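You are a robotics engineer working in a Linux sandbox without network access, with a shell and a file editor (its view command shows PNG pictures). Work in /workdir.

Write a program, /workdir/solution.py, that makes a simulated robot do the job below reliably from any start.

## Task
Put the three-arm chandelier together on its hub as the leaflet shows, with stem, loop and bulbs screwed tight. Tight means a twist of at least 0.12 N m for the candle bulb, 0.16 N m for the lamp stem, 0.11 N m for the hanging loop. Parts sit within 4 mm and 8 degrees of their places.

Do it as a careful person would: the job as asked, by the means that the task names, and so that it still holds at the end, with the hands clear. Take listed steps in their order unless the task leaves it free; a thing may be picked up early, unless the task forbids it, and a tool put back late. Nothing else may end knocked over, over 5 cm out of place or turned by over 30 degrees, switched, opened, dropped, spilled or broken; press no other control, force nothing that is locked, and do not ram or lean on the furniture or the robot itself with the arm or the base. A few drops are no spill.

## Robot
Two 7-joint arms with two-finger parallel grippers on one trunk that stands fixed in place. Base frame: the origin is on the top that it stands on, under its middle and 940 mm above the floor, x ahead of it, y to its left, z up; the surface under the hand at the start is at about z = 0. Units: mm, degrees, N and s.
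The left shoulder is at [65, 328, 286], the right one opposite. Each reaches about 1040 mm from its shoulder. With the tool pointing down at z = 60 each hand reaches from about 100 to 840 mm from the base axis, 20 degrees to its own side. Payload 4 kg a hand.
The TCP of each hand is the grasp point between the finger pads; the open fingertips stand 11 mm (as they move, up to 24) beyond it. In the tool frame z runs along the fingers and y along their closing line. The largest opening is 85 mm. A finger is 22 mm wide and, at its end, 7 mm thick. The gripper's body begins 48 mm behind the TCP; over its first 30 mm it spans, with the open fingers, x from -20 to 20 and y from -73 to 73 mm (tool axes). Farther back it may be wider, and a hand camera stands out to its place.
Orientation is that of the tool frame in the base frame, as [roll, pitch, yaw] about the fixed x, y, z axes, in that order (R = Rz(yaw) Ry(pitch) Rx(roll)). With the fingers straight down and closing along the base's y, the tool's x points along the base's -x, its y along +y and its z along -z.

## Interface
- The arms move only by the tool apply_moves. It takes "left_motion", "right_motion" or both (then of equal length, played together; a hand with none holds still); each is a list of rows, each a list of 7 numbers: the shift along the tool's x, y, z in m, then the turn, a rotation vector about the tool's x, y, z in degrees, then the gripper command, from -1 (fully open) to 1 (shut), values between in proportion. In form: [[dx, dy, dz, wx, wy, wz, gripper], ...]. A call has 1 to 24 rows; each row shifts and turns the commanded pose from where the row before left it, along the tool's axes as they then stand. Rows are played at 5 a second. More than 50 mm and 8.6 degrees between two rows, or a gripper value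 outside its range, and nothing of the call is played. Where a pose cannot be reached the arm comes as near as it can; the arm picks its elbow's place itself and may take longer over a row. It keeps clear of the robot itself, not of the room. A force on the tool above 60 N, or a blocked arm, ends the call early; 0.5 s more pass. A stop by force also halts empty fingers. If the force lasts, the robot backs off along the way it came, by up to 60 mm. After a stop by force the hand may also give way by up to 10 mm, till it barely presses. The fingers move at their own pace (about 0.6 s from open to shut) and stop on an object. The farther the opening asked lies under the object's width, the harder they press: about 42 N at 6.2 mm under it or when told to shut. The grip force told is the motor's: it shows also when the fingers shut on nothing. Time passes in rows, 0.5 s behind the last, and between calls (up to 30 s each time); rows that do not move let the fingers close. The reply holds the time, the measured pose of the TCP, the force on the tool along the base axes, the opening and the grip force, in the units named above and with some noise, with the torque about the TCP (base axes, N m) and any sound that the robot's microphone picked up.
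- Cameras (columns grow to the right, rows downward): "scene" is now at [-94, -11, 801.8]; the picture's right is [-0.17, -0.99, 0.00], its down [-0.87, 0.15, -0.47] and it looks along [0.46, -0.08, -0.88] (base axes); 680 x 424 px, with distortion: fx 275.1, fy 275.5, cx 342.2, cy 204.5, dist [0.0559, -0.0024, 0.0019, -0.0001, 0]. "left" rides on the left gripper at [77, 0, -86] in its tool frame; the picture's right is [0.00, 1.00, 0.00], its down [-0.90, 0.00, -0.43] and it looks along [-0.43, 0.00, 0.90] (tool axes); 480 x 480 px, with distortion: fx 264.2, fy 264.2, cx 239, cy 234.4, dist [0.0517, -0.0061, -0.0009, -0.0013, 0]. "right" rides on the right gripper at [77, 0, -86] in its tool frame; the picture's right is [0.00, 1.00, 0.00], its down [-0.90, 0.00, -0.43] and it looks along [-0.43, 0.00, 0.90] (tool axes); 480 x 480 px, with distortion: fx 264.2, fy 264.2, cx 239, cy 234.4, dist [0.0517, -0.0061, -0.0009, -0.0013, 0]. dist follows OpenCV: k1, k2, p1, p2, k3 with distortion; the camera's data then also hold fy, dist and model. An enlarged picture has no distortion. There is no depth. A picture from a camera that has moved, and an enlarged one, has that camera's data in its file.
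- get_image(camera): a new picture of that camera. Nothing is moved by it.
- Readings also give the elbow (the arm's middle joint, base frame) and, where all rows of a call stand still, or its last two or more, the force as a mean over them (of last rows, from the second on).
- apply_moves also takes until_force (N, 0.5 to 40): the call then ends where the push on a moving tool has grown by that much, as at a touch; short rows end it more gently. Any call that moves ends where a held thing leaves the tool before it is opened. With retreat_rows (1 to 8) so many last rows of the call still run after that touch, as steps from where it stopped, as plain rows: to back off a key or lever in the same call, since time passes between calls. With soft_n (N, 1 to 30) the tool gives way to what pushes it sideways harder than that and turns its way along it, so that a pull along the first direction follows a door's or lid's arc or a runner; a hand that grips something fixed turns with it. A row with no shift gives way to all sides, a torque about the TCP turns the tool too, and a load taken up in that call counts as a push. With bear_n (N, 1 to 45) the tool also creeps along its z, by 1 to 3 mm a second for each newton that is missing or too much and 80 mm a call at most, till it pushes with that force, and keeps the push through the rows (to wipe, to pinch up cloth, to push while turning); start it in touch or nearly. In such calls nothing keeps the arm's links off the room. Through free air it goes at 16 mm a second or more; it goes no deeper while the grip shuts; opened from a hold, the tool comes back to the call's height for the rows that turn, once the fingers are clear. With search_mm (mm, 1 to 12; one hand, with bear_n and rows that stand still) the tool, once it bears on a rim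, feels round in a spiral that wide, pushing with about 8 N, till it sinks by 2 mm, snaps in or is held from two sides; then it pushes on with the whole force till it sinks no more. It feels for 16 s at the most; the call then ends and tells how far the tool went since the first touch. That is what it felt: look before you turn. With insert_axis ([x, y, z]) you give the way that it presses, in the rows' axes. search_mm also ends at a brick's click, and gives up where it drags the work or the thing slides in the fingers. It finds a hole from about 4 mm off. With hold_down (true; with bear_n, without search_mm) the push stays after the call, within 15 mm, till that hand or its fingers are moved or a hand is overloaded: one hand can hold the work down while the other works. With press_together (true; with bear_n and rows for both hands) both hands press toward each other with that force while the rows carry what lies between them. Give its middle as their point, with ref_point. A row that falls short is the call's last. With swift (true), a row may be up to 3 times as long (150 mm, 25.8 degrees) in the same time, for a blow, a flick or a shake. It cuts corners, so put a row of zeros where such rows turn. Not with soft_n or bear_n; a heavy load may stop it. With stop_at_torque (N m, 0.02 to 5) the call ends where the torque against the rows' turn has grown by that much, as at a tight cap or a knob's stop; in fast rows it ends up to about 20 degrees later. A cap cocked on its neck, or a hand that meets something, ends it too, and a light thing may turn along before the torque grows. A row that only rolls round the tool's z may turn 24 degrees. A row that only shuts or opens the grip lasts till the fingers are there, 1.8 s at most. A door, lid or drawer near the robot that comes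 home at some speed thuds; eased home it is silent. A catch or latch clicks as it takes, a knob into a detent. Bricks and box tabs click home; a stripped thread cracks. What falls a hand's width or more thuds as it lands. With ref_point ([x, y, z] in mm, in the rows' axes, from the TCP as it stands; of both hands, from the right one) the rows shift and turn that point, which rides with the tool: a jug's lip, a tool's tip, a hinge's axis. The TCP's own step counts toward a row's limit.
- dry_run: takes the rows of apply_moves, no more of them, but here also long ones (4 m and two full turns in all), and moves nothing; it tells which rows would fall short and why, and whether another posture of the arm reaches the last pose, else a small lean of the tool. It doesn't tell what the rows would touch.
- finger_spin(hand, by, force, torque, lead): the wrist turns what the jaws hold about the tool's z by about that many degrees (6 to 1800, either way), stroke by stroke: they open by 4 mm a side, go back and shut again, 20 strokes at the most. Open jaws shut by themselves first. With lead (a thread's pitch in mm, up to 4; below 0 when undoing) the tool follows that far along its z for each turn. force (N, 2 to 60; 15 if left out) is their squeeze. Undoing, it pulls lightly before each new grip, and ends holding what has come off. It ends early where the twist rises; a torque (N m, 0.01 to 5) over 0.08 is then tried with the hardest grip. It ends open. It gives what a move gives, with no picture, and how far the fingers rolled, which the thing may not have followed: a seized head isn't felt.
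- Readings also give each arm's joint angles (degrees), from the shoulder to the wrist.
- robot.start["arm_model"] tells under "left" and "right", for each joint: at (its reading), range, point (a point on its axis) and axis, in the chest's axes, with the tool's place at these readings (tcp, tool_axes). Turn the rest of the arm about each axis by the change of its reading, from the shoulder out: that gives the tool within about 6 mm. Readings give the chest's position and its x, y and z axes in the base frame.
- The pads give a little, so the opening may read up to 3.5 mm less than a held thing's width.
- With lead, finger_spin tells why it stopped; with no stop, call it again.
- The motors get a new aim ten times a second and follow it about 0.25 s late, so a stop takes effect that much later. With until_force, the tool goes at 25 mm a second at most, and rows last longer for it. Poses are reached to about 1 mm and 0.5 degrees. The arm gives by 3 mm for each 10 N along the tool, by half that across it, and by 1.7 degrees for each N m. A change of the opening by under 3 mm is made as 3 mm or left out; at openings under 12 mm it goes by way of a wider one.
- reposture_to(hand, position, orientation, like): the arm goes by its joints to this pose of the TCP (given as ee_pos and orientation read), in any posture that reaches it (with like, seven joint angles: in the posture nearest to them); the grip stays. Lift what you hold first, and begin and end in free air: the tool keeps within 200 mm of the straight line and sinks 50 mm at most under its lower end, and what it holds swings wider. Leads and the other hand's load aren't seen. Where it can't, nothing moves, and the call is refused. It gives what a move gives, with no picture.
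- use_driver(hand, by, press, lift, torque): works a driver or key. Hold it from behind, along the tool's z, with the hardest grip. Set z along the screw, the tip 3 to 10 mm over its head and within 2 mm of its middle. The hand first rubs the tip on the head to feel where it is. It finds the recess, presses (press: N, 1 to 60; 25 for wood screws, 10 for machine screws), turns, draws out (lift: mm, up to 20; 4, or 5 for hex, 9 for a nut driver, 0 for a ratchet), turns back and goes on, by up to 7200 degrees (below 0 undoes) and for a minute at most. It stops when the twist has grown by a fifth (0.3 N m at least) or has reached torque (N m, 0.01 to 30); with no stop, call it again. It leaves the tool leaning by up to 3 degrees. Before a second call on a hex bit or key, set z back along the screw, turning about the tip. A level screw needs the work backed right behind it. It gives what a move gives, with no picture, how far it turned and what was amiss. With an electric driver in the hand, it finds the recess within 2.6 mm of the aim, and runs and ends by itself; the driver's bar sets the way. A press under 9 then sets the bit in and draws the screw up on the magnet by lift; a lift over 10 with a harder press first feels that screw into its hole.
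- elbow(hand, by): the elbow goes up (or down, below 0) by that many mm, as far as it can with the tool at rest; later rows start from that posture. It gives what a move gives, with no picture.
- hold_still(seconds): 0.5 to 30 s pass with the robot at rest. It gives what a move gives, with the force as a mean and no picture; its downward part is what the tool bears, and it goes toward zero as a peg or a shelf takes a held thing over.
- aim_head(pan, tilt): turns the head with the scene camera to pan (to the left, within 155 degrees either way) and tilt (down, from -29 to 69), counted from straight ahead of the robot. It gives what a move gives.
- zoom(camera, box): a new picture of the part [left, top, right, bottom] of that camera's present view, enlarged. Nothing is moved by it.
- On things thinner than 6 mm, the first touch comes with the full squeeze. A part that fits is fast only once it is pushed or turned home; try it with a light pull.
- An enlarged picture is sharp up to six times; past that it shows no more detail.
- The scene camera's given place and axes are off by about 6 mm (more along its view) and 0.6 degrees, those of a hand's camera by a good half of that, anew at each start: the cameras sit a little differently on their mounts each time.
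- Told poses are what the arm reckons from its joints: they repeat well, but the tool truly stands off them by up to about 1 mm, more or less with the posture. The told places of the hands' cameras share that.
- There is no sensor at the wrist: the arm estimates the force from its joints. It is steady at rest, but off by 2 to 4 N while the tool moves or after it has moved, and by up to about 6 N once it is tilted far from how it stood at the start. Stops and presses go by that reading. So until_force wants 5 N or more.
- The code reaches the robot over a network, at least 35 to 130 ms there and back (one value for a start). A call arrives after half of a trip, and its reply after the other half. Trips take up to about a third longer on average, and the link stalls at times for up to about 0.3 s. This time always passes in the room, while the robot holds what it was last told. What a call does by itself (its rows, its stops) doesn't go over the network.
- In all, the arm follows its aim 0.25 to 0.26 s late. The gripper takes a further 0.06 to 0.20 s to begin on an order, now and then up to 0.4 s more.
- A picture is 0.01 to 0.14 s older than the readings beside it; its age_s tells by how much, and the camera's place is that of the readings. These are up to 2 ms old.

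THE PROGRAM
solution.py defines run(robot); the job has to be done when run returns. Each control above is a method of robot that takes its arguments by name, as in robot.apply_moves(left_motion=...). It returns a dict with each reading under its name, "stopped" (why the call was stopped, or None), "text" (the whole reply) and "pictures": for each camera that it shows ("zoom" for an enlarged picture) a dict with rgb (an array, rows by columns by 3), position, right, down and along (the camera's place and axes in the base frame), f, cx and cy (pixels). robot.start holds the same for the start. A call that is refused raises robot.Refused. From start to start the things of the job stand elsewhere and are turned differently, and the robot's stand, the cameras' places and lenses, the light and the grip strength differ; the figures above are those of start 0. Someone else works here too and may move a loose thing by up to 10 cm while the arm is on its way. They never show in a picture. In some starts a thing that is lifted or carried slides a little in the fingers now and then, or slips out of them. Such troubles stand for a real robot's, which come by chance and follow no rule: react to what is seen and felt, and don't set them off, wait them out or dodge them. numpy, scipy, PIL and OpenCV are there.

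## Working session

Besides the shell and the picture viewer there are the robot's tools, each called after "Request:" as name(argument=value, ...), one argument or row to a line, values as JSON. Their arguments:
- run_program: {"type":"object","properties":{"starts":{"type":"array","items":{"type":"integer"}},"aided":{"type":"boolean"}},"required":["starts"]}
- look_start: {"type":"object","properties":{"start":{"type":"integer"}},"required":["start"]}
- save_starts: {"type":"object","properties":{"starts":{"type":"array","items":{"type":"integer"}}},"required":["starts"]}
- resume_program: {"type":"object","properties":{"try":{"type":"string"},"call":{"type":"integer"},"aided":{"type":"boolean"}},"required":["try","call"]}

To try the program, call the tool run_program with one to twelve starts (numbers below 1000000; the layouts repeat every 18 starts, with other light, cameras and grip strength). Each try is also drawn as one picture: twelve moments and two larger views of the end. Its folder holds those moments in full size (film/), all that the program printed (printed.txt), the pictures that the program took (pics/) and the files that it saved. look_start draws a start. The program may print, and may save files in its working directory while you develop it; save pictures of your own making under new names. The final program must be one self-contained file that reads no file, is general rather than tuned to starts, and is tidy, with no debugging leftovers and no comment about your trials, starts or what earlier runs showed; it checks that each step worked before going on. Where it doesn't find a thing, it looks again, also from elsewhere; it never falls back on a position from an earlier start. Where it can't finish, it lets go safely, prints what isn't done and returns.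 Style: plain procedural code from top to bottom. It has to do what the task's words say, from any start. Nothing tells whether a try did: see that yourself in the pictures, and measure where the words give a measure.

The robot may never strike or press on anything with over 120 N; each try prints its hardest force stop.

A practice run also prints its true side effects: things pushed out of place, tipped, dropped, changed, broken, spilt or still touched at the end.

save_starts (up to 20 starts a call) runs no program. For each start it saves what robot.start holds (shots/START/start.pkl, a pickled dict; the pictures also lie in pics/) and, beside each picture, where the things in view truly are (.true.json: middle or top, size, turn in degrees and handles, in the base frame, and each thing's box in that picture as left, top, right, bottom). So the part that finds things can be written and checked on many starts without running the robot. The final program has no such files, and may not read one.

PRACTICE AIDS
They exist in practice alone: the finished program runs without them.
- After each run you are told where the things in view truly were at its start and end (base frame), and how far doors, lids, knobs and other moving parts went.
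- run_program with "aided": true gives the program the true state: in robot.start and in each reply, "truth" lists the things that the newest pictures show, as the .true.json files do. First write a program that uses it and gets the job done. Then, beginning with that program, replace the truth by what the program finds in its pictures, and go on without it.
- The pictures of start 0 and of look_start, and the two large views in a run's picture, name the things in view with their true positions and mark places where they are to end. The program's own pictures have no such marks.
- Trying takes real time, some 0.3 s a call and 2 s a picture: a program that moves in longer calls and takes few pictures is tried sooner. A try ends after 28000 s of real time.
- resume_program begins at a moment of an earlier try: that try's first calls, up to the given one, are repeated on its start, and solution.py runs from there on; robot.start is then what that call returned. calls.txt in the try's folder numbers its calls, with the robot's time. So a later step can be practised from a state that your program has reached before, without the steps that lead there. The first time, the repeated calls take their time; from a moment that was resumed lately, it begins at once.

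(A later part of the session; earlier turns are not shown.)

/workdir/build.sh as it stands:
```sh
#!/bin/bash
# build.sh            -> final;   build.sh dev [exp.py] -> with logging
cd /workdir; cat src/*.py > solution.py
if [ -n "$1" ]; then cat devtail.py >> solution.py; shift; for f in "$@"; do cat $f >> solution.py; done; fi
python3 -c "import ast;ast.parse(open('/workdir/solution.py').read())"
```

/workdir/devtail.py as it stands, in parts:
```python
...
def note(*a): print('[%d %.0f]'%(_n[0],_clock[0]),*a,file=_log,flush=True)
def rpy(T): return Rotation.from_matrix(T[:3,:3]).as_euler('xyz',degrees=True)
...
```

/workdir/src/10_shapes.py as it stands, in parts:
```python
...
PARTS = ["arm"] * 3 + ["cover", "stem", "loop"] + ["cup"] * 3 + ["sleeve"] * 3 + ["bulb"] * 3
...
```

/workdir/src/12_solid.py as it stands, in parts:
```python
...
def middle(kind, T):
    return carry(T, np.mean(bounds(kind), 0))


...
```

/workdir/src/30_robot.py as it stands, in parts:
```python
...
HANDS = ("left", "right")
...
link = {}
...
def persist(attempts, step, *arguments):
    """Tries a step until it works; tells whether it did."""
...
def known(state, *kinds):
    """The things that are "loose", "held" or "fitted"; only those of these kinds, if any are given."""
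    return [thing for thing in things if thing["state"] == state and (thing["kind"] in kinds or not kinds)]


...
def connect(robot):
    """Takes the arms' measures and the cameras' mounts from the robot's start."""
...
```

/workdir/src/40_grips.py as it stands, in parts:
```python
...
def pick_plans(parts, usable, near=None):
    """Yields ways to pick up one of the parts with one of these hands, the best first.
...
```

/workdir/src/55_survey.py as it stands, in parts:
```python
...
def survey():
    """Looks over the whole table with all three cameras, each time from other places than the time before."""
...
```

```bash
cd /workdir && sed -n '/^def seen_outline/,$p' src/20_fit.py; cat src/22_match.py
```

```text
def seen_outline(view, kind, T, step, others=()):
    """The part's outline in a view: its points in the room, their pixels and the normals there."""
    points, ways = outline(kind, carry(inverse(T), view["eye"][:3, 3]), step)
    points, ways = carry(T, points), ways @ T[:3, :3].T
    pixels = project(view, points)
    normals = unit(project(view, points + 0.1 * ways) - pixels)[:, ::-1] * (1, -1)
    keep = visible(view, points, others)
    return points[keep], pixels[keep], normals[keep]


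def edges_near(view, kind, T, reach, step, others=()):
    """For each outline point: where it is, the way in which a move of it shows, the size of a pixel
    there, and the offsets (along that way) and weights of the strongest edges within reach."""
    points, pixels, normals = seen_outline(view, kind, T, step, others)
    if len(points) == 0:
        return points, points, np.zeros(0), np.zeros((0, 6)), np.zeros((0, 6))
    local = carry(inverse(view["eye"]), points)
    way = np.c_[normals, -(normals * local[:, :2]).sum(1) / local[:, 2]] @ view["eye"][:3, :3].T
    grain = np.maximum(local[:, 2], 20) / view["f"]
    n = int(np.clip(reach / np.median(grain), 4, 70))
    line = (pixels[:, None] + np.arange(-n, n + 1)[:, None] * normals[:, None]).astype(np.float32)
    field = cv2.remap(view["field"], line, None, cv2.INTER_LINEAR)
    slope, strength = edge_strength(field, normals[:, :1], normals[:, 1:])
    before, at, after = slope[:, :-2], slope[:, 1:-1], slope[:, 2:]
    weight = ((at > before) & (at >= after)) * strength[:, 1:-1] ** 2 / (strength[:, 1:-1] ** 2 + 6)
    offset = np.arange(1 - n, n) + np.clip((after - before) / np.maximum(4 * at - 2 * before - 2 * after, 1e-6), -1, 1)
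    best = np.argsort(-weight * (1 - 0.5 * abs(offset) / n), 1)[:, :6]
    return (points, way, grain, np.take_along_axis(offset, best, 1) * grain[:, None],
            np.take_along_axis(weight, best, 1))


def leverage(T, points, ways):
    """How far each point goes along its way for a small shift and turn of a pose, in that pose's axes."""
    points, ways = carry(inverse(T), points), ways @ T[:3, :3]
    return np.c_[ways, np.cross(points, ways)]


def settle(J, offsets, weights, spread, stiffness, strain):
    """The change of the unknowns that best lays the outline points on edges, against a spring."""
    change = np.zeros(J.shape[1])
    for _ in range(6):
        likely = weights * np.exp(-0.5 * ((offsets - (J @ change)[:, None]) / spread[:, None]) ** 2)
        likely /= (likely.sum(1, keepdims=True) + 0.25) * spread[:, None] ** 2 * 8
        change = np.linalg.solve((J.T * likely.sum(1)) @ J + stiffness,
                                 J.T @ (likely * offsets).sum(1) - stiffness @ strain)
    return change


def agreement(views, kind, T, others=()):
    """How well the part's visible outline lies on edges in the views; about 1 where the pose is right."""
    found = [edges_near(view, kind, T, 1.0, 2.0, others) for view in views]
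    _, _, grain, offsets, weights = (np.concatenate(a) for a in zip(*found))
    near = np.exp(-0.5 * (offsets / np.maximum(0.5, grain)[:, None]) ** 4)
    return float(np.minimum(2 * weights * near, 1).max(1, initial=0).sum() / (len(grain) + 10) / SHOWING[kind])


def fit_all(views, seen, doubt, others=(), loose=None):
    """Lays the outlines of things on the edges of the views, from poses that are off by about doubt.

    Each is given as (kind, pose, slack); the slack is how far it may be off along and about its own axes, or None
    if it rides on the one before it. loose gives the slack of cameras that may be off on their mounts.
    The result is the poses, their agreement with the views, and the corrections of the loose cameras.
    """
    loose = loose or {}
    views = [dict(view) for view in views]
    kinds, poses, slacks = (list(a) for a in zip(*seen))
    leaders = [b for b, slack in enumerate(slacks) if slack]
    group = [n - 1 for n in accumulate(bool(slack) for slack in slacks)]
    slack = np.array([*filter(None, slacks)] + [(0.2,) * 3 + (0.06,) * 3] * len(views) + list(loose.values()), float)
    stiffness = np.diag((slack * np.repeat([1, np.pi / 180], 3)).ravel() ** -2)
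    slot = {camera: len(leaders) + len(views) + k for k, camera in enumerate(loose)}
    strain = np.zeros(slack.shape)

    def beside(b):
        return [*others, *(pair for k, pair in enumerate(zip(kinds, poses)) if k != b)]

    for spread in [*np.geomspace(doubt, 0.3, 2 + int(2.5 * np.log(doubt / 0.3))), 0.22]:
        rows = []
        centres = [pose(poses[b][:3, :3], middle(kinds[b], poses[b])) for b in leaders]
        for b, v in np.ndindex(len(seen), len(views)):
            points, way, grain, offsets, weights = edges_near(views[v], kinds[b], poses[b], 3 * spread,
                                                              3.0 if spread > 0.6 else 1.5, beside(b))
            J = np.zeros((len(points), *slack.shape))
            J[:, group[b]] = leverage(centres[group[b]], points, way)
            J[:, len(leaders) + v] = -leverage(views[v]["eye"], points, way)
            if views[v]["camera"] in slot:
                J[:, slot[views[v]["camera"]]] = J[:, len(leaders) + v]
            rows.append((J.reshape(len(points), slack.size), offsets, weights, np.maximum(spread, 0.8 * grain)))
        change = settle(*(np.concatenate(a) for a in zip(*rows)), stiffness, strain.ravel()).reshape(-1, 6)
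        strain += change
        poses = [centres[g] @ twist(change[g]) @ inverse(centres[g]) @ T for g, T in zip(group, poses)]
        poses = [frame(T[:3, 2], T[:3, 0], T[:3, 3]) for T in poses]
        for view, own in zip(views, change[len(leaders):]):
            view["eye"] = view["eye"] @ twist(own + (change[slot[view["camera"]]] if view["camera"] in slot else 0))
    scores = [agreement(views, kinds[b], poses[b], beside(b)) for b in range(len(seen))]
    return poses, scores, {camera: twist(strain[k]) for camera, k in slot.items()}


def fit(views, kind, T, doubt, others=(), slack=(15, 15, 15, 15, 15, 15), loose=None):
    poses, scores, _ = fit_all(views, [(kind, T, slack)], doubt, others, loose)
    return poses[0], scores[0]


# ---------------------------------------------------------------- finding things in pictures
# How a thing may rest: (roll, pitch, height of its middle, range of yaws that look different).

TIPPED = [(0, 0, 16, 1), (18, 0, 16, 360)]
RESTS = {"hub": [(0, 0, 88, 120)], "cover": TIPPED, "cup": TIPPED,
         "arm": [(side * roll, pitch, level, 360) for roll, pitch, level in ((82, 0, 20), (100, 0, 20), (95, 42, 45))
                 for side in (-1, 1)] + [(0, 0, 61, 360)],
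         "stem": [(90, 0, 22, 360), (0, 0, 65, 1)], "loop": [(102, 0, 16, 360), (0, 0, 33, 180)],
         "sleeve": [(90, 0, 19, 180), (0, 0, 28, 1)], "bulb": [(88, 0, 24, 360), (68, 0, 30, 360), (0, 0, 55, 1)],
         "arm board": [(0, 0, 20, 360)], "trim board": [(0, 0, 13, 360)], "jig": [(0, 0, 26, 90)],
         "leaflet": [(0, 0, 74, 360)], "bowl": [(0, 0, 95, 1)], "beaker": [(0, 0, 93, 1)]}
# Parts that look much the same end for end: the height to turn them about, and how much better that has to fit.
REVERSIBLE = {"bulb": (48, 0.05), "stem": (43, 0.05), "cup": (6.5, 0.35), "cover": (8, 0.12)}
PLANE_Z = 20.0
SLANTS = 12


@lru_cache(120)
def stencils(kind, cell, aside, height):
    """A thing's resting poses with their outlines as cast on a level plane: slant, row and column of each point."""
    eye = np.array([aside, 0.0, height])
    low, high = bounds(kind)
    size = np.linalg.norm(high - low)
    made = []
    for roll, pitch, level, yaws in RESTS[kind]:
        step = 45 if RESTS[kind] is TIPPED else min(12, 400 * cell / size)
        for yaw in np.linspace(0, yaws, int(yaws / step + 0.99), endpoint=False):
            T = (pose(place=eye * (level - PLANE_Z) / height) @ turn(Z, yaw) @ turn(Y, pitch) @ turn(X, roll)
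                 @ pose(place=-(low + high) / 2))
            points, ways = outline(kind, carry(inverse(T), eye), 2.5 * cell)
            ends = carry(T, [points, points + ways])
            here, there = (eye + (ends - eye) * height / (height - ends[..., 2:]))[..., :2] / cell
            slant = np.arctan2(*(there - here).T[::-1]) / np.pi * SLANTS
            made.append((T, np.rint([np.rint(slant) % SLANTS, here[:, 1], here[:, 0]]).astype(np.int16)))
    return made


def slant_maps(view, patch, cell, half):
    """For a square of the level plane as a view shows it: how near each cell is to an edge of each slant."""
    x, y = np.meshgrid(*[np.arange(-2 * half, 2 * half + 1) * cell / 2] * 2)
    pixels = project(view, carry(patch, np.stack([x, y, 0 * x], -1))).astype(np.float32)
    shrink = np.linalg.norm(pixels[2 * half, 2 * half] - pixels[2 * half + 1, 2 * half])
    smooth = cv2.GaussianBlur(view["rgb"], (0, 0), max(0.3, 0.4 * shrink))
    field = edge_field(cv2.remap(smooth, pixels, None, cv2.INTER_LINEAR, borderMode=cv2.BORDER_REPLICATE), 0.7)
    inside = ((pixels > 0) & (pixels < view["rgb"].shape[1::-1])).all(-1)
    maps = []
    for a in np.arange(SLANTS) * np.pi / SLANTS:
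        strength = edge_strength(field, float(-np.sin(a)), float(np.cos(a)))[1] * inside
        edges = cv2.dilate(strength ** 2 / (strength ** 2 + 12), np.ones((3, 3)))
        near = cv2.GaussianBlur(edges, (0, 0), 1.0)[::2, ::2]
        maps.append(near - 0.8 * cv2.blur(near, (15, 15)))
    return np.rint(np.array(maps) * 100).astype(np.int8)


def guesses(view, spot, kinds, cell=2, span=43):
    """The likeliest poses of these kinds within span cells of a spot that they may rest on, as (merit, kind, pose)."""
    sight = view["eye"][:3, 3] - spot - PLANE_Z * Z
    patch = frame(Z, sight + 1e-3 * X, spot + PLANE_Z * Z)
    height = 1.3 ** np.rint(np.log(sight[2]) / np.log(1.3))
    aside = height * np.rint(np.hypot(*sight[:2]) / sight[2] * 7) / 7
    margin = 65
    windows = np.lib.stride_tricks.sliding_window_view(slant_maps(view, patch, cell, span + margin),
                                                       (2 * span + 1,) * 2, (1, 2))
    found = []
    for kind in kinds:
        made = stencils(kind, cell, aside, height)
        merits = np.array([windows[slant, row + margin, column + margin].sum(0, dtype=np.int16) / (len(row) + 8)
                           for _, (slant, row, column) in made])
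        for _ in range(4):
            k, row, column = np.unravel_index(merits.argmax(), merits.shape)
            found.append((merits[k, row, column], kind,
                          patch @ shift((column - span) * cell, (row - span) * cell, 0) @ made[k][0]))
            merits[:, max(row - 6, 0):row + 7, max(column - 6, 0):column + 7] = -100
    return found


def best_views(views, point, radius, how_many):
    """The views, each from a place of its own, that best show what lies within a radius of a point."""
    def rating(view):
        sight = view["eye"][:3, 3] - point
        shown = visible(view, point + radius * np.array([0 * X, X, -X, Y, -Y])).mean()
        return shown ** 3 * unit(sight)[2] / max(np.linalg.norm(sight) / view["f"], radius / 60)

    chosen = []
    for worth, view in sorted(((rating(view), view) for view in views), key=lambda pair: -pair[0]):
        if worth > 0.02 and all(apart(view["eye"], other["eye"])[0] > 40 for other in chosen):
            chosen.append(view)
    return chosen[:how_many]


def around(some, point, radius):
    """Those of some bodies (kind, pose) that come within a radius of a point."""
    return [(kind, T) for kind, T in some if box_distance(carry(inverse(T), point), *bounds(kind)) < radius]


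def floor_under(points, others, margin):
    """The height of the table, or of a stand's plate widened by a margin, under each point."""
    floor = np.zeros(len(points))
    for kind, T in others:
        if kind in STANDS:
            _, _, length, width, _, top = STANDS[kind][0]
            floor[(abs(carry(inverse(T), points)[:, :2]) - margin < (length / 2, width / 2)).all(1)] = top
    return floor


def above_floor(kind, T, others):
    points = carry(T, skin(kind))
    return (points[:, 2] - floor_under(points, others, -2)).min()


def has_room(kind, T, others, overlap):
    """Whether a thing can be there without going deeper than overlap into the floor or another part."""
    near = [other for other in around(others, middle(kind, T), 80) if other[0] in (*PARTS, "hub", kind)]
    if kind not in PARTS:
        return all(other != kind or apart(T, there)[0] > 60 for other, there in near)
    return above_floor(kind, T, others) > -1.5 * overlap and all(
        min(gap(kind, T, *other), gap(*other, kind, T)) > -overlap
        and np.linalg.norm(middle(kind, T) - middle(*other)) > 8 for other in near)


def fit_resting(views, kind, T, doubt, others):
    """Fits a thing that rests among others, in the views that show it best; tries it end for end, too."""
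    views = best_views(views, middle(kind, T), 35, 4 if kind in PARTS else 7)
    if not views:
        return T, 0.0
    others = around(others, middle(kind, T), 90)
    slack = (15,) * 6 if kind in PARTS else (15, 15, 0.3 if kind in STANDS else 6, 0.1, 0.1, 10)
    T, score = fit(views, kind, T, doubt, others, slack)
    if score > 0.3:
        T, score = fit(views, kind, T, doubt / 2, others, slack)
    if 0.3 < score < SURE and kind in REVERSIBLE:
        height, margin = REVERSIBLE[kind]
        other, other_score = fit(views, kind, T @ shift(0, 0, 2 * height) @ turn(X, 180), doubt, others, slack)
        if other_score > score + margin:
            return fit(views, kind, other, doubt / 2, others, slack)
    return T, score


def search(views, wanted, spots, present):
    """Looks round the spots for the wanted kinds; gives (kind, pose) for each thing that is found."""
    wanted, found, doubtful = list(wanted), [], []
    cell = 2 if set(wanted) & {*PARTS, "hub"} else 4

    def accept(kind, T):
        if kind in wanted and has_room(kind, T, present + found, 3):
            found.append((kind, T))
            wanted.remove(kind)

    for rank in range(3):
        ideas = [idea for spot in spots if wanted
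                 for view in best_views(views, spot + PLANE_Z * Z, 40 * cell, rank + 1)[rank:]
                 for idea in guesses(view, spot, sorted(set(wanted)), cell)]
        tried = []
        for _, kind, T in sorted(ideas, key=lambda idea: -idea[0]):
            if kind in wanted and tried.count(kind) < 14 and has_room(kind, T, present + found, 9):
                tried.append(kind)
                T, score = fit_resting(views, kind, T, 2 * cell, present + found)
                if score > SURE:
                    accept(kind, T)
                elif score > LIKELY:
                    doubtful.append((score, kind, T))
    for _, kind, T in sorted(doubtful, key=lambda idea: -idea[0]):
        accept(kind, T)
    return found
```

```bash
cd /workdir && cat src/30_robot.py; python3 - <<'E'
for s in (15,17):
    L=[l.split() for l in open(f'/workdir/runs/032_start{s}/calls.txt')]
    out=[];prev=None
    for n,t,_,k in L:
        if 640<float(t)<(960 if s==15 else 1200):
            out.append({'dry_run':'d','apply_moves':'m','zoom':'z','reposture_to':'R'}.get(k,'?')+(f'[{n}@{t}]' if int(n)%50==0 else ''))
    print(s,''.join(out))
E
```

```text
# ---------------------------------------------------------------- talking to the robot

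HANDS = ("left", "right")
OTHER = {"left": "right", "right": "left"}
OUTWARD = {"left": Y, "right": -Y}
link = {}
hands = {hand: {} for hand in HANDS}
cameras = {camera: {} for camera in (*HANDS, "scene")}
things = []


class Trouble(Exception):
    """A step did not go as planned."""


class Refusal(Trouble):
    """The robot did not take a call."""


class Dropped(Trouble):
    """A part has left the fingers."""


class Deadlock(Exception):
    """A step failed, and trying it again would do harm."""


def persist(attempts, step, *arguments):
    """Tries a step until it works; tells whether it did."""
    for _ in range(attempts):
        try:
            step(*arguments)
            return True
        except Trouble as trouble:
            print(f"Setback: {trouble}.")
        except Deadlock as deadlock:
            print(f"Cannot go on: {deadlock}.")
            break
    return False


def forget(thing):
    things[:] = [other for other in things if other is not thing]
    link["stale"] = True


def known(state, *kinds):
    """The things that are "loose", "held" or "fitted"; only those of these kinds, if any are given."""
    return [thing for thing in things if thing["state"] == state and (thing["kind"] in kinds or not kinds)]


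def take_readings(reply):
    for hand, state in hands.items():
        if hand + "_ee_pos" in reply:
            axes = Rotation.from_euler("xyz", reply[hand + "_orientation"], degrees=True).as_matrix()
            state.update(tool=pose(axes, reply[hand + "_ee_pos"]), width=float(reply[hand + "_gripper_width"]),
                         joints=np.array(reply[hand + "_joint angles"]), elbow=np.array(reply[hand + "_elbow"]),
                         force=np.array(reply[hand + "_force"]), torque=np.array(reply[hand + "_torque"]))


def follow_load(stopped):
    """Keeps track of the part that a hand holds, and objects if it is gone."""
    for hand, state in hands.items():
        part = state["load"]
        if part:
            part["pose"] = state["tool"] @ inverse(part["grip"])
            if "left the tool" in stopped or state["width"] < (part["width"] - 6 if part["kind"] in RINGS else 1.5):
                state["aim"], link["stale"] = state["tool"], True
                let_go(hand, part["width"] + 10)
                raise Dropped(f"the {part['kind']} slipped out of the fingers")


def call(control, **arguments):
    """Uses one of the robot's controls and takes note of the readings."""
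    robot = link["robot"]
    try:
        reply = getattr(robot, control)(**arguments)
    except robot.Refused as refusal:
        raise Refusal(f"{control} was refused: {refusal}") from refusal
    take_readings(reply)
    follow_load(reply.get("stopped") or "")
    return reply


def camera_pose(picture):
    return frame(picture["along"], picture["right"], picture["position"])


def connect(robot):
    """Takes the arms' measures and the cameras' mounts from the robot's start."""
    link.clear()
    link.update(robot=robot, surveys=0)
    things.clear()
    for state in hands.values():
        state.clear()
    take_readings(robot.start)
    chest = pose(np.array(robot.start["chest axes"]).T, robot.start["chest position"])
    for hand, state in hands.items():
        model = robot.start["arm_model"][hand]
        _, shoulder, _, elbow, _, wrist, _, tcp = carry(chest, [*model["point"], model["tcp"]])
        state.update(aim=state["tool"], shoulder=shoulder, opening=85.0, load=None,
                     lengths=np.linalg.norm(np.diff([shoulder, elbow, wrist, tcp], axis=0), axis=1))
    for camera, state in cameras.items():
        picture = robot.start["pictures"][camera]
        state.update(mount=inverse(carrier(camera)) @ camera_pose(picture), correction=np.eye(4), f=picture["f"],
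                     centre=np.array([picture["cx"], picture["cy"]]), size=np.array(picture["rgb"].shape[1::-1]))


def carrier(camera):
    return hands[camera]["tool"] if camera in hands else np.eye(4)


def wrist_at(hand, tool):
    return tool[..., :3, 3] - tool[..., :3, 2] * hands[hand]["lengths"][2]


def limb(hand):
    """Points along the middle of an arm, from its foot to the hand."""
    state = hands[hand]
    return along([state["shoulder"] - 180 * Z, state["shoulder"], state["elbow"], wrist_at(hand, state["tool"]),
                  carry(state["tool"], -240 * Z)], 40)[0]


def rows_along(path, opening):
    """The rows of apply_moves that lead from the first pose of a path through the others, and the poses they give.

    The robot takes rows to a tenth of a millimetre, so each row makes up for the rounding of those before it.
    """
    rows, poses = [], path[:1]
    for goal in path[1:]:
        step = inverse(poses[-1]) @ goal
        move, spin = step[:3, 3].round(1), Rotation.from_matrix(step[:3, :3]).as_rotvec(degrees=True).round(1)
        rows.append([*(move / 1000).tolist(), *spin.tolist(), float(np.clip(1 - opening / 42.5, -1, 1))])
        poses.append(poses[-1] @ twist(np.r_[move, np.radians(spin)]))
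    return rows, poses


def roll_between(A, B):
    """How far a tool still has to roll about its z after it has tilted from A's z to B's."""
    left = (turn(unit(np.cross(A[:3, 2], B[:3, 2])), angle_between(A[:3, 2], B[:3, 2])) @ A)[:3, :3].T @ B[:3, :3]
    return np.degrees(np.arctan2(left[1, 0], left[0, 0]))


def sweep(A, B, extra_roll=0, stride=45.0, swing=8.0):
    """Poses on the straight way from A to B; the tool may roll a whole turn more on it."""
    axis = unit(np.cross(A[:3, 2], B[:3, 2]))
    tilt, roll = angle_between(A[:3, 2], B[:3, 2]), roll_between(A, B) + extra_roll
    n = int(max(apart(A, B)[0] / stride, np.hypot(tilt, roll) / swing)) + 1
    return [pose((turn(axis, tilt * s) @ A @ turn(Z, roll * s))[:3, :3], A[:3, 3] * (1 - s) + B[:3, 3] * s)
            for s in np.arange(1, n + 1) / n]


def play(hand, path, **options):
    """Moves a hand through the poses of a path; gives the reason if it was stopped.

    Rows count from the commanded pose ("aim"), which is followed here and drawn toward the readings.
    """
    state = hands[hand]
    while path:
        n = len(path) if len(path) <= 24 else min(24, len(path) - 4)
        rows, poses = rows_along([state["aim"], *path[:n]], state["opening"])
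        reply = call("apply_moves", **{hand + "_motion": rows}, **options)
        stopped = reply["stopped"]
        ends = [between(A, B, k / 10) for A, B in zip(poses, poses[1:]) for k in range(11)] if stopped else poses[-1:]
        state["aim"] = min(ends, key=lambda T: np.hypot(*apart(T, state["tool"])))
        if "out of reach" in reply["text"] or max(apart(state["aim"], state["tool"])) > 8:
            state["aim"] = state["tool"]
        elif apart(poses[0], state["tool"])[0] > 40 and not options:
            state["aim"] = between(state["aim"], state["tool"], 0.3)
        if stopped:
            return stopped
        path = path[n:]
    return None


def glide(hand, goal, stride=25.0, **options):
    """Moves a hand straight to a pose; gives the reason if it was stopped."""
    return play(hand, sweep(hands[hand]["aim"], goal, stride=stride) + [goal], **options)


def set_fingers(hand, opening):
    hands[hand]["opening"] = opening
    play(hand, [hands[hand]["aim"]])


def let_go(hand, opening):
    hands[hand]["load"]["state"], hands[hand]["load"] = "loose", None
    set_fingers(hand, opening)


def snap(camera, target, size):
    """A view from a camera, enlarged to about this size round a point."""
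    state = cameras[camera]
    lens = dict(state, eye=carrier(camera) @ state["mount"] @ state["correction"])
    depth = max(carry(inverse(lens["eye"]), target)[2], 30)
    half = state["size"] / 2 * np.clip(state["f"] * size / depth / state["size"][1], 1 / 6, 1)
    spot = np.clip(project(lens, np.asarray(target, float)), half, state["size"] - half)
    box = [int(round(a)) for a in (*(spot - half), *(spot + half))]
    picture = call("zoom", camera=camera, box=box)["pictures"]["zoom"]
    return dict(camera=camera, rgb=picture["rgb"], field=edge_field(picture["rgb"], 1.0), f=picture["f"],
                eye=camera_pose(picture) @ state["correction"], centre=np.array([picture["cx"], picture["cy"]]),
                hands=[(hand["tool"], hand["width"]) for hand in hands.values()],
                limbs=np.concatenate([limb(hand) for hand in HANDS]))


15 mzdmzdmzdmdmzdmzdmzdmzd[550@659.5]mzdmzdmzdmzdmRzzzzzzdmzdmzdmzdmzdmzdmzdmzdmzdmdmzd[600@702.3]mzdmzdmzdmzdmzdmzdmzdmzzzzzzdmzdmzdmzdmzdmzdmzdmzd[650@740.7]mzdmdmzdmzdmzdmzdmzdmzdmzdmzdmzzzzzzdmzdmzdmzdmzdm[700@782.9]zdmzdmzdmzdmRdmzdmzdmzdmzdmzdmzdmzdmzdmRzzzzzzdmzd[750@830.1]mzdmzdmzdmzdmzdmzdmzdmdmzdmzdmzdmzdmzdmzdmzdmzdmzz[800@868.3]zzzzddmmzzdmzdmmzmmmmdmdmmdmmzzzmzzzmmmmmmdmdmzzzz[850@930.9]zzdmzzzmzzzmzzzmzzzmmmmm
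17 mmmmmmmmmmmmmmmmmmmmmmmmmmmmmmmmzdmzzzdmdmdmz[550@707.9]dmzdmzdmzdmzdmzdmzdmzdmRdmzdmzdmzdmzdmzdmzdmzdmzdm[600@752.2]Rzzzzzzdmzdmzdmzdmzdmzdmzdmzdmzdmdmzdmzdmzdmzdmzdm[650@791.8]zdmzdmzdmzzzzzzdmzdmzdmzdmzdmzdmzdmzdmzdmdmzdmzdmz[700@830.8]dmzdmzdmzdmzdmzdmzzzzzzdmzdmzdmzdmzdmzdmzdmzdmzdmR[750@874.2]dmzdmzdmzdmzdmzdmzdmzdmzdmRzzzzzzdmzdmzdmzdmzdmzdm[800@917.9]zdmzdmzdmdmzdmzdmzdmzdmzdmzdmzdmzdmzzzzzzdmzdmzdmz[850@956.7]dmzdmzdmzdmzdmzdmdmzdmzdmzdmzdmzdmzdmzdmzdmzzzzzzd[900@996.2]mzdmzdmzdmzdmzdmzdmzdmzdmRdmzdmzdmzdmzdmzdmzdmzdmz[950@1042.1]dmRzzzzzzdmzdmzdmzdmzdmzdmzdmzdmzdmdmzdmzdmzdmzdmz[1000@1082.9]dmzdmzdmzdmzzzzzzddmmzzdmzdmmzmmmmmmdmmdmzdmzdmzdm[1050@1134.1]zdmzdmzdmzdmzdmdmzdmzdmzdmzdmzdmzdmzdmzdmzzzzzzddm[1100@1179.0]zzdmzdmmzmmmmdmRd
```

```bash
cd /workdir
cat > exp6.py <<'E'

def run(robot):
    connect(robot)
    persist(3, get_bearings)
    for k in range(3):
        if k: survey()
        for part in known("loose", *PARTS):
            if k and part['kind']!='loop': continue
            p=next(pick_plans([part], HANDS),None)
            note('BEST',k,part['kind'],middle(part['kind'],part['pose']).round(1),rpy(part['pose']).round(),p and round(p['cost'],1))
        _pk.dump((hands,things,cameras,link['area'],_n[0]),open('state%d.pkl'%k,'wb'))
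E
./build.sh dev exp6.py
```

```text
(no output)
```

Request:
run_program(
  starts=[15,17,14,16],
  aided=true,
)

```text
start 15: the program ran to its end; ended at 265 s after 233 calls; force stops 0; side effects: none; picture: runs/035_start15/film.png
truly, at the start (base frame, mm): lamp arm middle [128.0, 72.0, 10.0], turned 90.0 degrees; drip cup middle [221.0, -293.0, 15.0], turned -92.0 degrees; candle sleeve middle [218.0, -368.0, 32.0], turned -92.0 degrees; lamp arm middle [316.0, 135.0, 19.0], turned 140.0 degrees; drip cup middle [322.0, -361.0, 15.0], turned 61.0 degrees; candle sleeve middle [243.0, -229.0, 23.0], turned 3.0 degrees; lamp arm middle [445.0, 30.0, 15.0], turned 93.0 degrees; drip cup middle [399.0, -299.0, 15.0], turned -92.0 degrees; candle sleeve middle [500.0, -390.0, 32.0], turned -80.0 degrees; hub cover middle [492.0, 41.0, 17.0], turned -124.0 degrees; candle bulb middle [406.0, -357.0, 26.0], turned 137.0 degrees; candle bulb middle [495.0, -449.0, 26.0], turned 175.0 degrees; lamp stem middle [542.0, -290.0, 23.0], turned 54.0 degrees; hanging loop middle [410.0, -498.0, 9.0], turned 86.0 degrees; lamp leaflet middle [709.0, -355.0, 184.0], turned -92.0 degrees; lamp hub middle [357.0, -98.0, 73.0], turned -92.0 degrees
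truly, at the end (base frame, mm): lamp arm middle [128.0, 72.0, 10.0], turned 90.0 degrees; drip cup middle [221.0, -293.0, 15.0], turned -92.0 degrees; candle sleeve middle [218.0, -368.0, 32.0], turned -92.0 degrees; lamp arm middle [316.0, 135.0, 19.0], turned 140.0 degrees; drip cup middle [322.0, -361.0, 15.0], turned 61.0 degrees; candle sleeve middle [243.0, -229.0, 23.0], turned 3.0 degrees; lamp arm middle [445.0, 30.0, 15.0], turned 93.0 degrees; drip cup middle [399.0, -299.0, 15.0], turned -92.0 degrees; candle sleeve middle [500.0, -390.0, 32.0], turned -80.0 degrees; hub cover middle [492.0, 41.0, 17.0], turned -124.0 degrees; candle bulb middle [141.0, -425.0, 17.0], turned -104.0 degrees; candle bulb middle [406.0, -357.0, 26.0], turned 137.0 degrees; candle bulb middle [495.0, -449.0, 26.0], turned 175.0 degrees; lamp stem middle [542.0, -290.0, 23.0], turned 54.0 degrees; hanging loop middle [410.0, -498.0, 9.0], turned 86.0 degrees; mug middle [458.0, 529.0, 47.0], turned 108.0 degrees
truly, parts that move: kettle lid turns from 0 (shut) to 82 (open) degrees: -0 at the start, -0 to -0 on the way, -0 at the end

start 17: the program ran to its end; ended at 252 s after 230 calls; force stops 0; side effects: none; picture: runs/035_start17/film.png
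truly, at the start (base frame, mm): lamp arm middle [100.0, 290.0, 14.0], turned -120.0 degrees; drip cup middle [177.0, -180.0, 12.0], turned 41.0 degrees; lamp arm middle [271.0, 64.0, 17.0], turned 8.0 degrees; drip cup middle [260.0, -246.0, 15.0], turned -92.0 degrees; candle sleeve middle [437.0, -187.0, 23.0], turned -117.0 degrees; lamp arm middle [335.0, 191.0, 21.0], turned 68.0 degrees; drip cup middle [473.0, -357.0, 15.0], turned 158.0 degrees; candle sleeve middle [313.0, -342.0, 32.0], turned -48.0 degrees; hub cover middle [146.0, 100.0, 17.0], turned 50.0 degrees; candle bulb middle [171.0, -249.0, 26.0], turned -8.0 degrees; candle bulb middle [302.0, -229.0, 26.0], turned 162.0 degrees; candle bulb middle [177.0, -316.0, 26.0], turned 55.0 degrees; lamp stem middle [445.0, -299.0, 25.0], turned -97.0 degrees; hanging loop middle [356.0, -447.0, 10.0], turned 87.0 degrees; lamp hub middle [307.0, -48.0, 73.0], turned -92.0 degrees; lamp jig middle [307.0, -48.0, 26.0], turned -92.0 degrees
truly, at the end (base frame, mm): lamp arm middle [100.0, 290.0, 14.0], turned -120.0 degrees; drip cup middle [177.0, -180.0, 12.0], turned 41.0 degrees; candle sleeve middle [106.0, -437.0, 23.0], turned 68.0 degrees; lamp arm middle [271.0, 64.0, 17.0], turned 8.0 degrees; drip cup middle [260.0, -246.0, 15.0], turned -92.0 degrees; candle sleeve middle [437.0, -187.0, 23.0], turned -117.0 degrees; lamp arm middle [335.0, 191.0, 21.0], turned 68.0 degrees; drip cup middle [473.0, -357.0, 15.0], turned 158.0 degrees; candle sleeve middle [313.0, -342.0, 32.0], turned -48.0 degrees; hub cover middle [146.0, 100.0, 17.0], turned 50.0 degrees; candle bulb middle [171.0, -249.0, 26.0], turned -8.0 degrees; candle bulb middle [302.0, -229.0, 26.0], turned 162.0 degrees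; candle bulb middle [177.0, -316.0, 26.0], turned 55.0 degrees; lamp stem middle [445.0, -299.0, 25.0], turned -97.0 degrees; hanging loop middle [356.0, -447.0, 10.0], turned 87.0 degrees; mug middle [408.0, 579.0, 47.0], turned 108.0 degrees
truly, parts that move: kettle lid turns from 0 (shut) to 82 (open) degrees: -0 at the start, -0 to -0 on the way, -0 at the end

start 14: the program ran to its end; ended at 253 s after 228 calls; force stops 0; side effects: none; picture: runs/035_start14/film.png
truly, at the start (base frame, mm): lamp arm middle [408.0, 195.0, 19.0], turned 79.0 degrees; drip cup middle [174.0, -146.0, 13.0], turned -14.0 degrees; candle sleeve middle [177.0, -365.0, 32.0], turned -129.0 degrees; lamp arm middle [214.0, 299.0, 17.0], turned 142.0 degrees; drip cup middle [308.0, -203.0, 15.0], turned -94.0 degrees; candle sleeve middle [460.0, -292.0, 32.0], turned -142.0 degrees; lamp arm middle [558.0, 229.0, 16.0], turned 75.0 degrees; drip cup middle [326.0, -275.0, 15.0], turned -16.0 degrees; candle sleeve middle [453.0, -366.0, 32.0], turned 57.0 degrees; hub cover middle [191.0, 111.0, 14.0], turned 28.0 degrees; candle bulb middle [153.0, -254.0, 19.0], turned 115.0 degrees; candle bulb middle [339.0, -376.0, 27.0], turned -99.0 degrees; candle bulb middle [540.0, -313.0, 17.0], turned -28.0 degrees; lamp stem middle [495.0, -178.0, 25.0], turned -77.0 degrees; hanging loop middle [461.0, -229.0, 17.0], turned -16.0 degrees; kettle lid middle [734.0, 484.0, 214.0], turned to -0.0 degrees (shut 0.0, open 82.0)
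truly, at the end (base frame, mm): lamp arm middle [408.0, 195.0, 19.0], turned 79.0 degrees; drip cup middle [174.0, -146.0, 13.0], turned -14.0 degrees; candle sleeve middle [177.0, -365.0, 32.0], turned -129.0 degrees; lamp arm middle [214.0, 299.0, 17.0], turned 142.0 degrees; drip cup middle [308.0, -203.0, 15.0], turned -94.0 degrees; candle sleeve middle [460.0, -292.0, 32.0], turned -142.0 degrees; lamp arm middle [558.0, 229.0, 16.0], turned 75.0 degrees; drip cup middle [326.0, -275.0, 15.0], turned -16.0 degrees; candle sleeve middle [453.0, -366.0, 32.0], turned 57.0 degrees; hub cover middle [191.0, 111.0, 14.0], turned 28.0 degrees; candle bulb middle [153.0, -254.0, 19.0], turned 115.0 degrees; candle bulb middle [339.0, -376.0, 27.0], turned -99.0 degrees; candle bulb middle [540.0, -313.0, 17.0], turned -28.0 degrees; lamp stem middle [495.0, -178.0, 25.0], turned -77.0 degrees; hanging loop middle [461.0, -229.0, 17.0], turned -16.0 degrees; mug middle [458.0, 629.0, 47.0], turned 108.0 degrees
truly, parts that move: kettle lid turns from 0 (shut) to 82 (open) degrees: -0 at the start, -0 to -0 on the way, -0 at the end

start 16: the program ran to its end; ended at 254 s after 228 calls; force stops 0; side effects: none; picture: runs/035_start16/film.png
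truly, at the start (base frame, mm): lamp arm middle [236.0, 276.0, 19.0], turned -158.0 degrees; drip cup middle [529.0, -269.0, 15.0], turned 53.0 degrees; candle sleeve middle [467.0, -167.0, 32.0], turned -90.0 degrees; lamp arm middle [286.0, 264.0, 27.0], turned 23.0 degrees; drip cup middle [161.0, -269.0, 12.0], turned -74.0 degrees; candle sleeve middle [326.0, -246.0, 32.0], turned -10.0 degrees; lamp arm middle [583.0, 135.0, 10.0], turned 112.0 degrees; drip cup middle [407.0, -162.0, 15.0], turned 164.0 degrees; candle sleeve middle [430.0, -267.0, 32.0], turned -93.0 degrees; hub cover middle [328.0, 121.0, 17.0], turned -74.0 degrees; candle bulb middle [236.0, -300.0, 26.0], turned 44.0 degrees; candle bulb middle [337.0, -361.0, 26.0], turned 175.0 degrees; candle bulb middle [267.0, -360.0, 26.0], turned 156.0 degrees; lamp stem middle [506.0, -192.0, 24.0], turned 154.0 degrees; hanging loop middle [485.0, -362.0, 17.0], turned 29.0 degrees; kettle lid middle [734.0, 484.0, 214.0], turned to -0.0 degrees (shut 0.0, open 82.0)
truly, at the end (base frame, mm): lamp arm middle [236.0, 276.0, 19.0], turned -158.0 degrees; drip cup middle [529.0, -269.0, 15.0], turned 53.0 degrees; candle sleeve middle [467.0, -167.0, 32.0], turned -90.0 degrees; lamp arm middle [286.0, 264.0, 27.0], turned 23.0 degrees; drip cup middle [161.0, -269.0, 12.0], turned -74.0 degrees; candle sleeve middle [326.0, -246.0, 32.0], turned -10.0 degrees; lamp arm middle [583.0, 135.0, 10.0], turned 112.0 degrees; drip cup middle [407.0, -162.0, 15.0], turned 164.0 degrees; candle sleeve middle [430.0, -267.0, 32.0], turned -93.0 degrees; hub cover middle [328.0, 121.0, 17.0], turned -74.0 degrees; candle bulb middle [236.0, -300.0, 26.0], turned 44.0 degrees; candle bulb middle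 [337.0, -361.0, 26.0], turned 175.0 degrees; candle bulb middle [267.0, -360.0, 26.0], turned 156.0 degrees; lamp stem middle [506.0, -192.0, 24.0], turned 154.0 degrees; hanging loop middle [485.0, -362.0, 17.0], turned 29.0 degrees; mug middle [458.0, 629.0, 47.0], turned 108.0 degrees
truly, parts that move: kettle lid turns from 0 (shut) to 82 (open) degrees: -0 at the start, -0 to -0 on the way, -0 at the end
```

```bash
cd /workdir && ./build.sh && for s in 15 17 14 16; do echo == $s; grep -h -E "BEST|THING loop" runs/035_start$s/log.txt | cut -c1-130; done
```

```text
== 15
[115 138] THING loop loose [ 409. -499.    7.] err [-1.5 -1.3 -1.7] tilt 95
[115 138] BEST 0 cup [ 220.8 -294.1   13.5] [-1.  1. 25.] 2.3
[115 138] BEST 0 cup [ 321.8 -362.    13.6] [ -1.  -0. -26.] 0.9
[115 138] BEST 0 cup [ 399.4 -299.9   13.7] [-1.  0. 20.] 0.7
[115 138] BEST 0 cover [491.6  40.8  16.5] [  0.  -0. -23.] 1.9
[115 138] BEST 0 sleeve [ 499.9 -390.9   30.4] [  0.   0. -27.] 0.4
[115 138] BEST 0 sleeve [ 218.3 -368.9   30.2] [ -0.   0. -31.] 2.6
[115 138] BEST 0 bulb [ 405.7 -357.3   24.7] [ 90.  -0. -43.] 3.4
[115 138] BEST 0 sleeve [ 243.  -229.8   21.1] [ 0.  0. 25.] 1.7
[115 138] BEST 0 bulb [ 494.9 -450.    24.5] [ 89.   1. 175.] 3.4
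[115 138] BEST 0 bulb [ 141.8 -426.3   16.1] [  89.   -0. -104.] 5.5
[115 138] BEST 0 loop [ 408.5 -499.3    7.3] [ 94. -21.  86.] None
[115 138] BEST 0 arm [444.3  30.8  17. ] [97. -9. 92.] 5.0
[115 138] BEST 0 arm [316.  134.5  19.8] [-96.  -4. 140.] 5.4
[115 138] BEST 0 arm [127.5  72.9  10.5] [-97.  -5.  90.] 5.5
[115 138] BEST 0 stem [ 541.8 -290.5   21.2] [104.  -0. 126.] 3.7
[175 219] THING loop loose [ 408. -499.    8.] err [-1.6 -1.1 -0.7] tilt 95
[175 219] BEST 1 loop [ 408.4 -499.1    8.3] [ 95. -21.  85.] None
[233 264] THING loop loose [ 409. -499.    7.] err [-1.3 -1.4 -1.8] tilt 95
[233 264] BEST 2 loop [ 408.7 -499.4    7.2] [ 96. -21.  85.] None
== 17
[112 128] THING loop loose [ 355. -448.    9.] err [-1.3 -0.7 -1.4] tilt 94
[112 128] BEST 0 cover [145.3 100.6  16.2] [ -0.   1. -25.] 3.2
[112 128] BEST 0 cup [ 473.2 -357.1   14.5] [ -1.  -0. -27.] 0.6
[112 128] BEST 0 cup [ 176.8 -180.9   10.9] [-13.   7.  26.] 1.7
[112 128] BEST 0 cup [ 260.1 -246.3   14.6] [-1. -0. 26.] 2.2
[112 128] BEST 0 sleeve [ 312.8 -342.4   31. ] [ -0.   0. -28.] 0.9
[112 128] BEST 0 sleeve [ 105.2 -437.9   21.3] [-0.  0. 24.] 3.5
[112 128] BEST 0 bulb [ 171.2 -249.5   25.6] [89. -0. -7.] 4.9
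[112 128] BEST 0 sleeve [ 436.3 -186.7   22. ] [ 0.  0. 23.] 0.4
[112 128] BEST 0 loop [ 354.7 -447.7    8.6] [ 94. -22.  86.] None
[112 128] BEST 0 bulb [ 176.6 -317.    25.9] [  90.    0. -125.] 5.0
[112 128] BEST 0 bulb [ 301.7 -229.3   25.9] [ 90.   0. 162.] 4.5
[112 128] BEST 0 arm [334.3 190.2  21.4] [-86.  -4.  68.] 5.1
[112 128] BEST 0 arm [ 99.6 290.6  14. ] [  96.    0. -121.] 8.8
[112 128] BEST 0 stem [ 445.  -299.    24.4] [90. -0. 83.] 3.7
[112 128] BEST 0 arm [270.5  64.   16.7] [107.  -4.   7.] 4.6
[172 207] THING loop loose [ 355. -448.    9.] err [-1.3 -0.6 -0.6] tilt 94
[172 207] BEST 1 loop [ 354.7 -447.6    9.4] [ 94. -22.  85.] 9.7
[230 252] THING loop loose [ 355. -448.    9.] err [-0.8 -0.5 -0.7] tilt 94
[230 252] BEST 2 loop [ 355.2 -447.5    9.3] [ 96. -21.  85.] 9.0
== 14
[111 126] THING loop loose [ 462. -228.   16.] err [ 0.6  1.1 -0.8] tilt 101
[111 126] BEST 0 cup [ 308.2 -202.8   14.4] [-1.  0. 25.] 0.7
[111 126] BEST 0 cover [190.7 111.8  13.3] [13. -4. 17.] 1.1
[111 126] BEST 0 cup [ 326.  -274.9   14.3] [ -1.  -0. -29.] 0.7
[111 126] BEST 0 sleeve [ 460.3 -291.8   31.4] [  0.   0. -29.] 0.4
[111 126] BEST 0 cup [ 174.2 -146.2   11.7] [  16.   -4. -111.] 2.0
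[111 126] BEST 0 bulb [ 540.4 -312.1   17.7] [ 90.   2. 152.] 4.0
[111 126] BEST 0 arm [408.2 194.5  20.4] [97. -4. 78.] 4.6
[111 126] BEST 0 sleeve [ 453.4 -365.6   31.2] [ -0.  -0. -29.] 0.4
[111 126] BEST 0 loop [ 461.6 -227.9   16.2] [ 99.   2. -16.] 5.3
[111 126] BEST 0 bulb [ 339.7 -375.4   26.5] [ 98.  -0. -68.] 3.8
[111 126] BEST 0 sleeve [ 177.3 -365.2   30.4] [-0.  0. 23.] 3.0
[111 126] BEST 0 bulb [ 153.7 -253.9   18. ] [-105.   -2.   71.] 6.0
[111 126] BEST 0 arm [558.3 227.9  15.7] [90.  0. 74.] 4.3
[111 126] BEST 0 arm [215.3 299.1  16.4] [ 86.   1. 142.] 6.3
[111 126] BEST 0 stem [ 495.2 -176.9   24.3] [ 90.  -0. 103.] 4.1
[169 202] THING loop loose [ 461. -228.   16.] err [ 0.4  0.9 -0.6] tilt 101
[169 202] BEST 1 loop [ 461.4 -228.1   16.4] [100.   1. -16.] 5.0
[228 252] THING loop loose [ 462. -228.   16.] err [ 0.7  1.1 -1.3] tilt 101
[228 252] BEST 2 loop [ 461.7 -227.9   15.7] [ 99.   2. -16.] 5.9
== 16
[111 121] THING loop loose [ 485. -361.   16.] err [ 0.5  0.6 -0.6] tilt 101
[111 121] BEST 0 cover [328.9 119.9  15.9] [ -0.   0. -23.] 2.2
[111 121] BEST 0 cup [ 407.9 -162.5   15. ] [ 0.  0. 20.] 0.5
[111 121] BEST 0 cup [ 529.9 -269.3   15.4] [ -0.  -0. -29.] 0.5
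[111 121] BEST 0 sleeve [ 467.6 -167.3   31.3] [ 0.  0. 21.] 0.4
[111 121] BEST 0 bulb [ 268.8 -360.1   26.9] [ 89.   0. -24.] 5.1
[111 121] BEST 0 loop [ 485.5 -361.4   16.4] [100.   1.  30.] 3.8
[111 121] BEST 0 sleeve [ 430.7 -267.3   31.5] [  0.  -0. -28.] 0.4
[111 121] BEST 0 bulb [ 337.5 -361.5   25.9] [ 90.   1. 175.] 5.1
[111 121] BEST 0 sleeve [ 326.9 -246.2   31.3] [  0.  -0. -28.] 0.4
[111 121] BEST 0 bulb [ 237.8 -300.7   26.4] [  89.    0. -136.] 5.2
[111 121] BEST 0 stem [ 506.7 -191.3   23.9] [ 90.   0. -26.] 5.4
[111 121] BEST 0 arm [583.6 134.8  11.6] [ 96.  -4. 112.] 5.8
[111 121] BEST 0 arm [237.  275.3  19.6] [  97.   -4. -159.] 6.5
[111 121] BEST 0 arm [286.4 262.7  26.8] [83. -0. 22.] 4.6
[111 121] BEST 0 cup [ 162.7 -269.7   11.5] [  10.   11. -140.] 3.5
[169 195] THING loop loose [ 485. -361.   17.] err [ 0.3  0.7 -0.3] tilt 101
[169 195] BEST 1 loop [ 485.3 -361.3   16.7] [100.   1.  29.] 3.8
[228 254] THING loop loose [ 486. -361.   17.] err [ 0.7  0.7 -0.4] tilt 101
[228 254] BEST 2 loop [ 485.7 -361.3   16.6] [100.   0.  30.] 3.8
```

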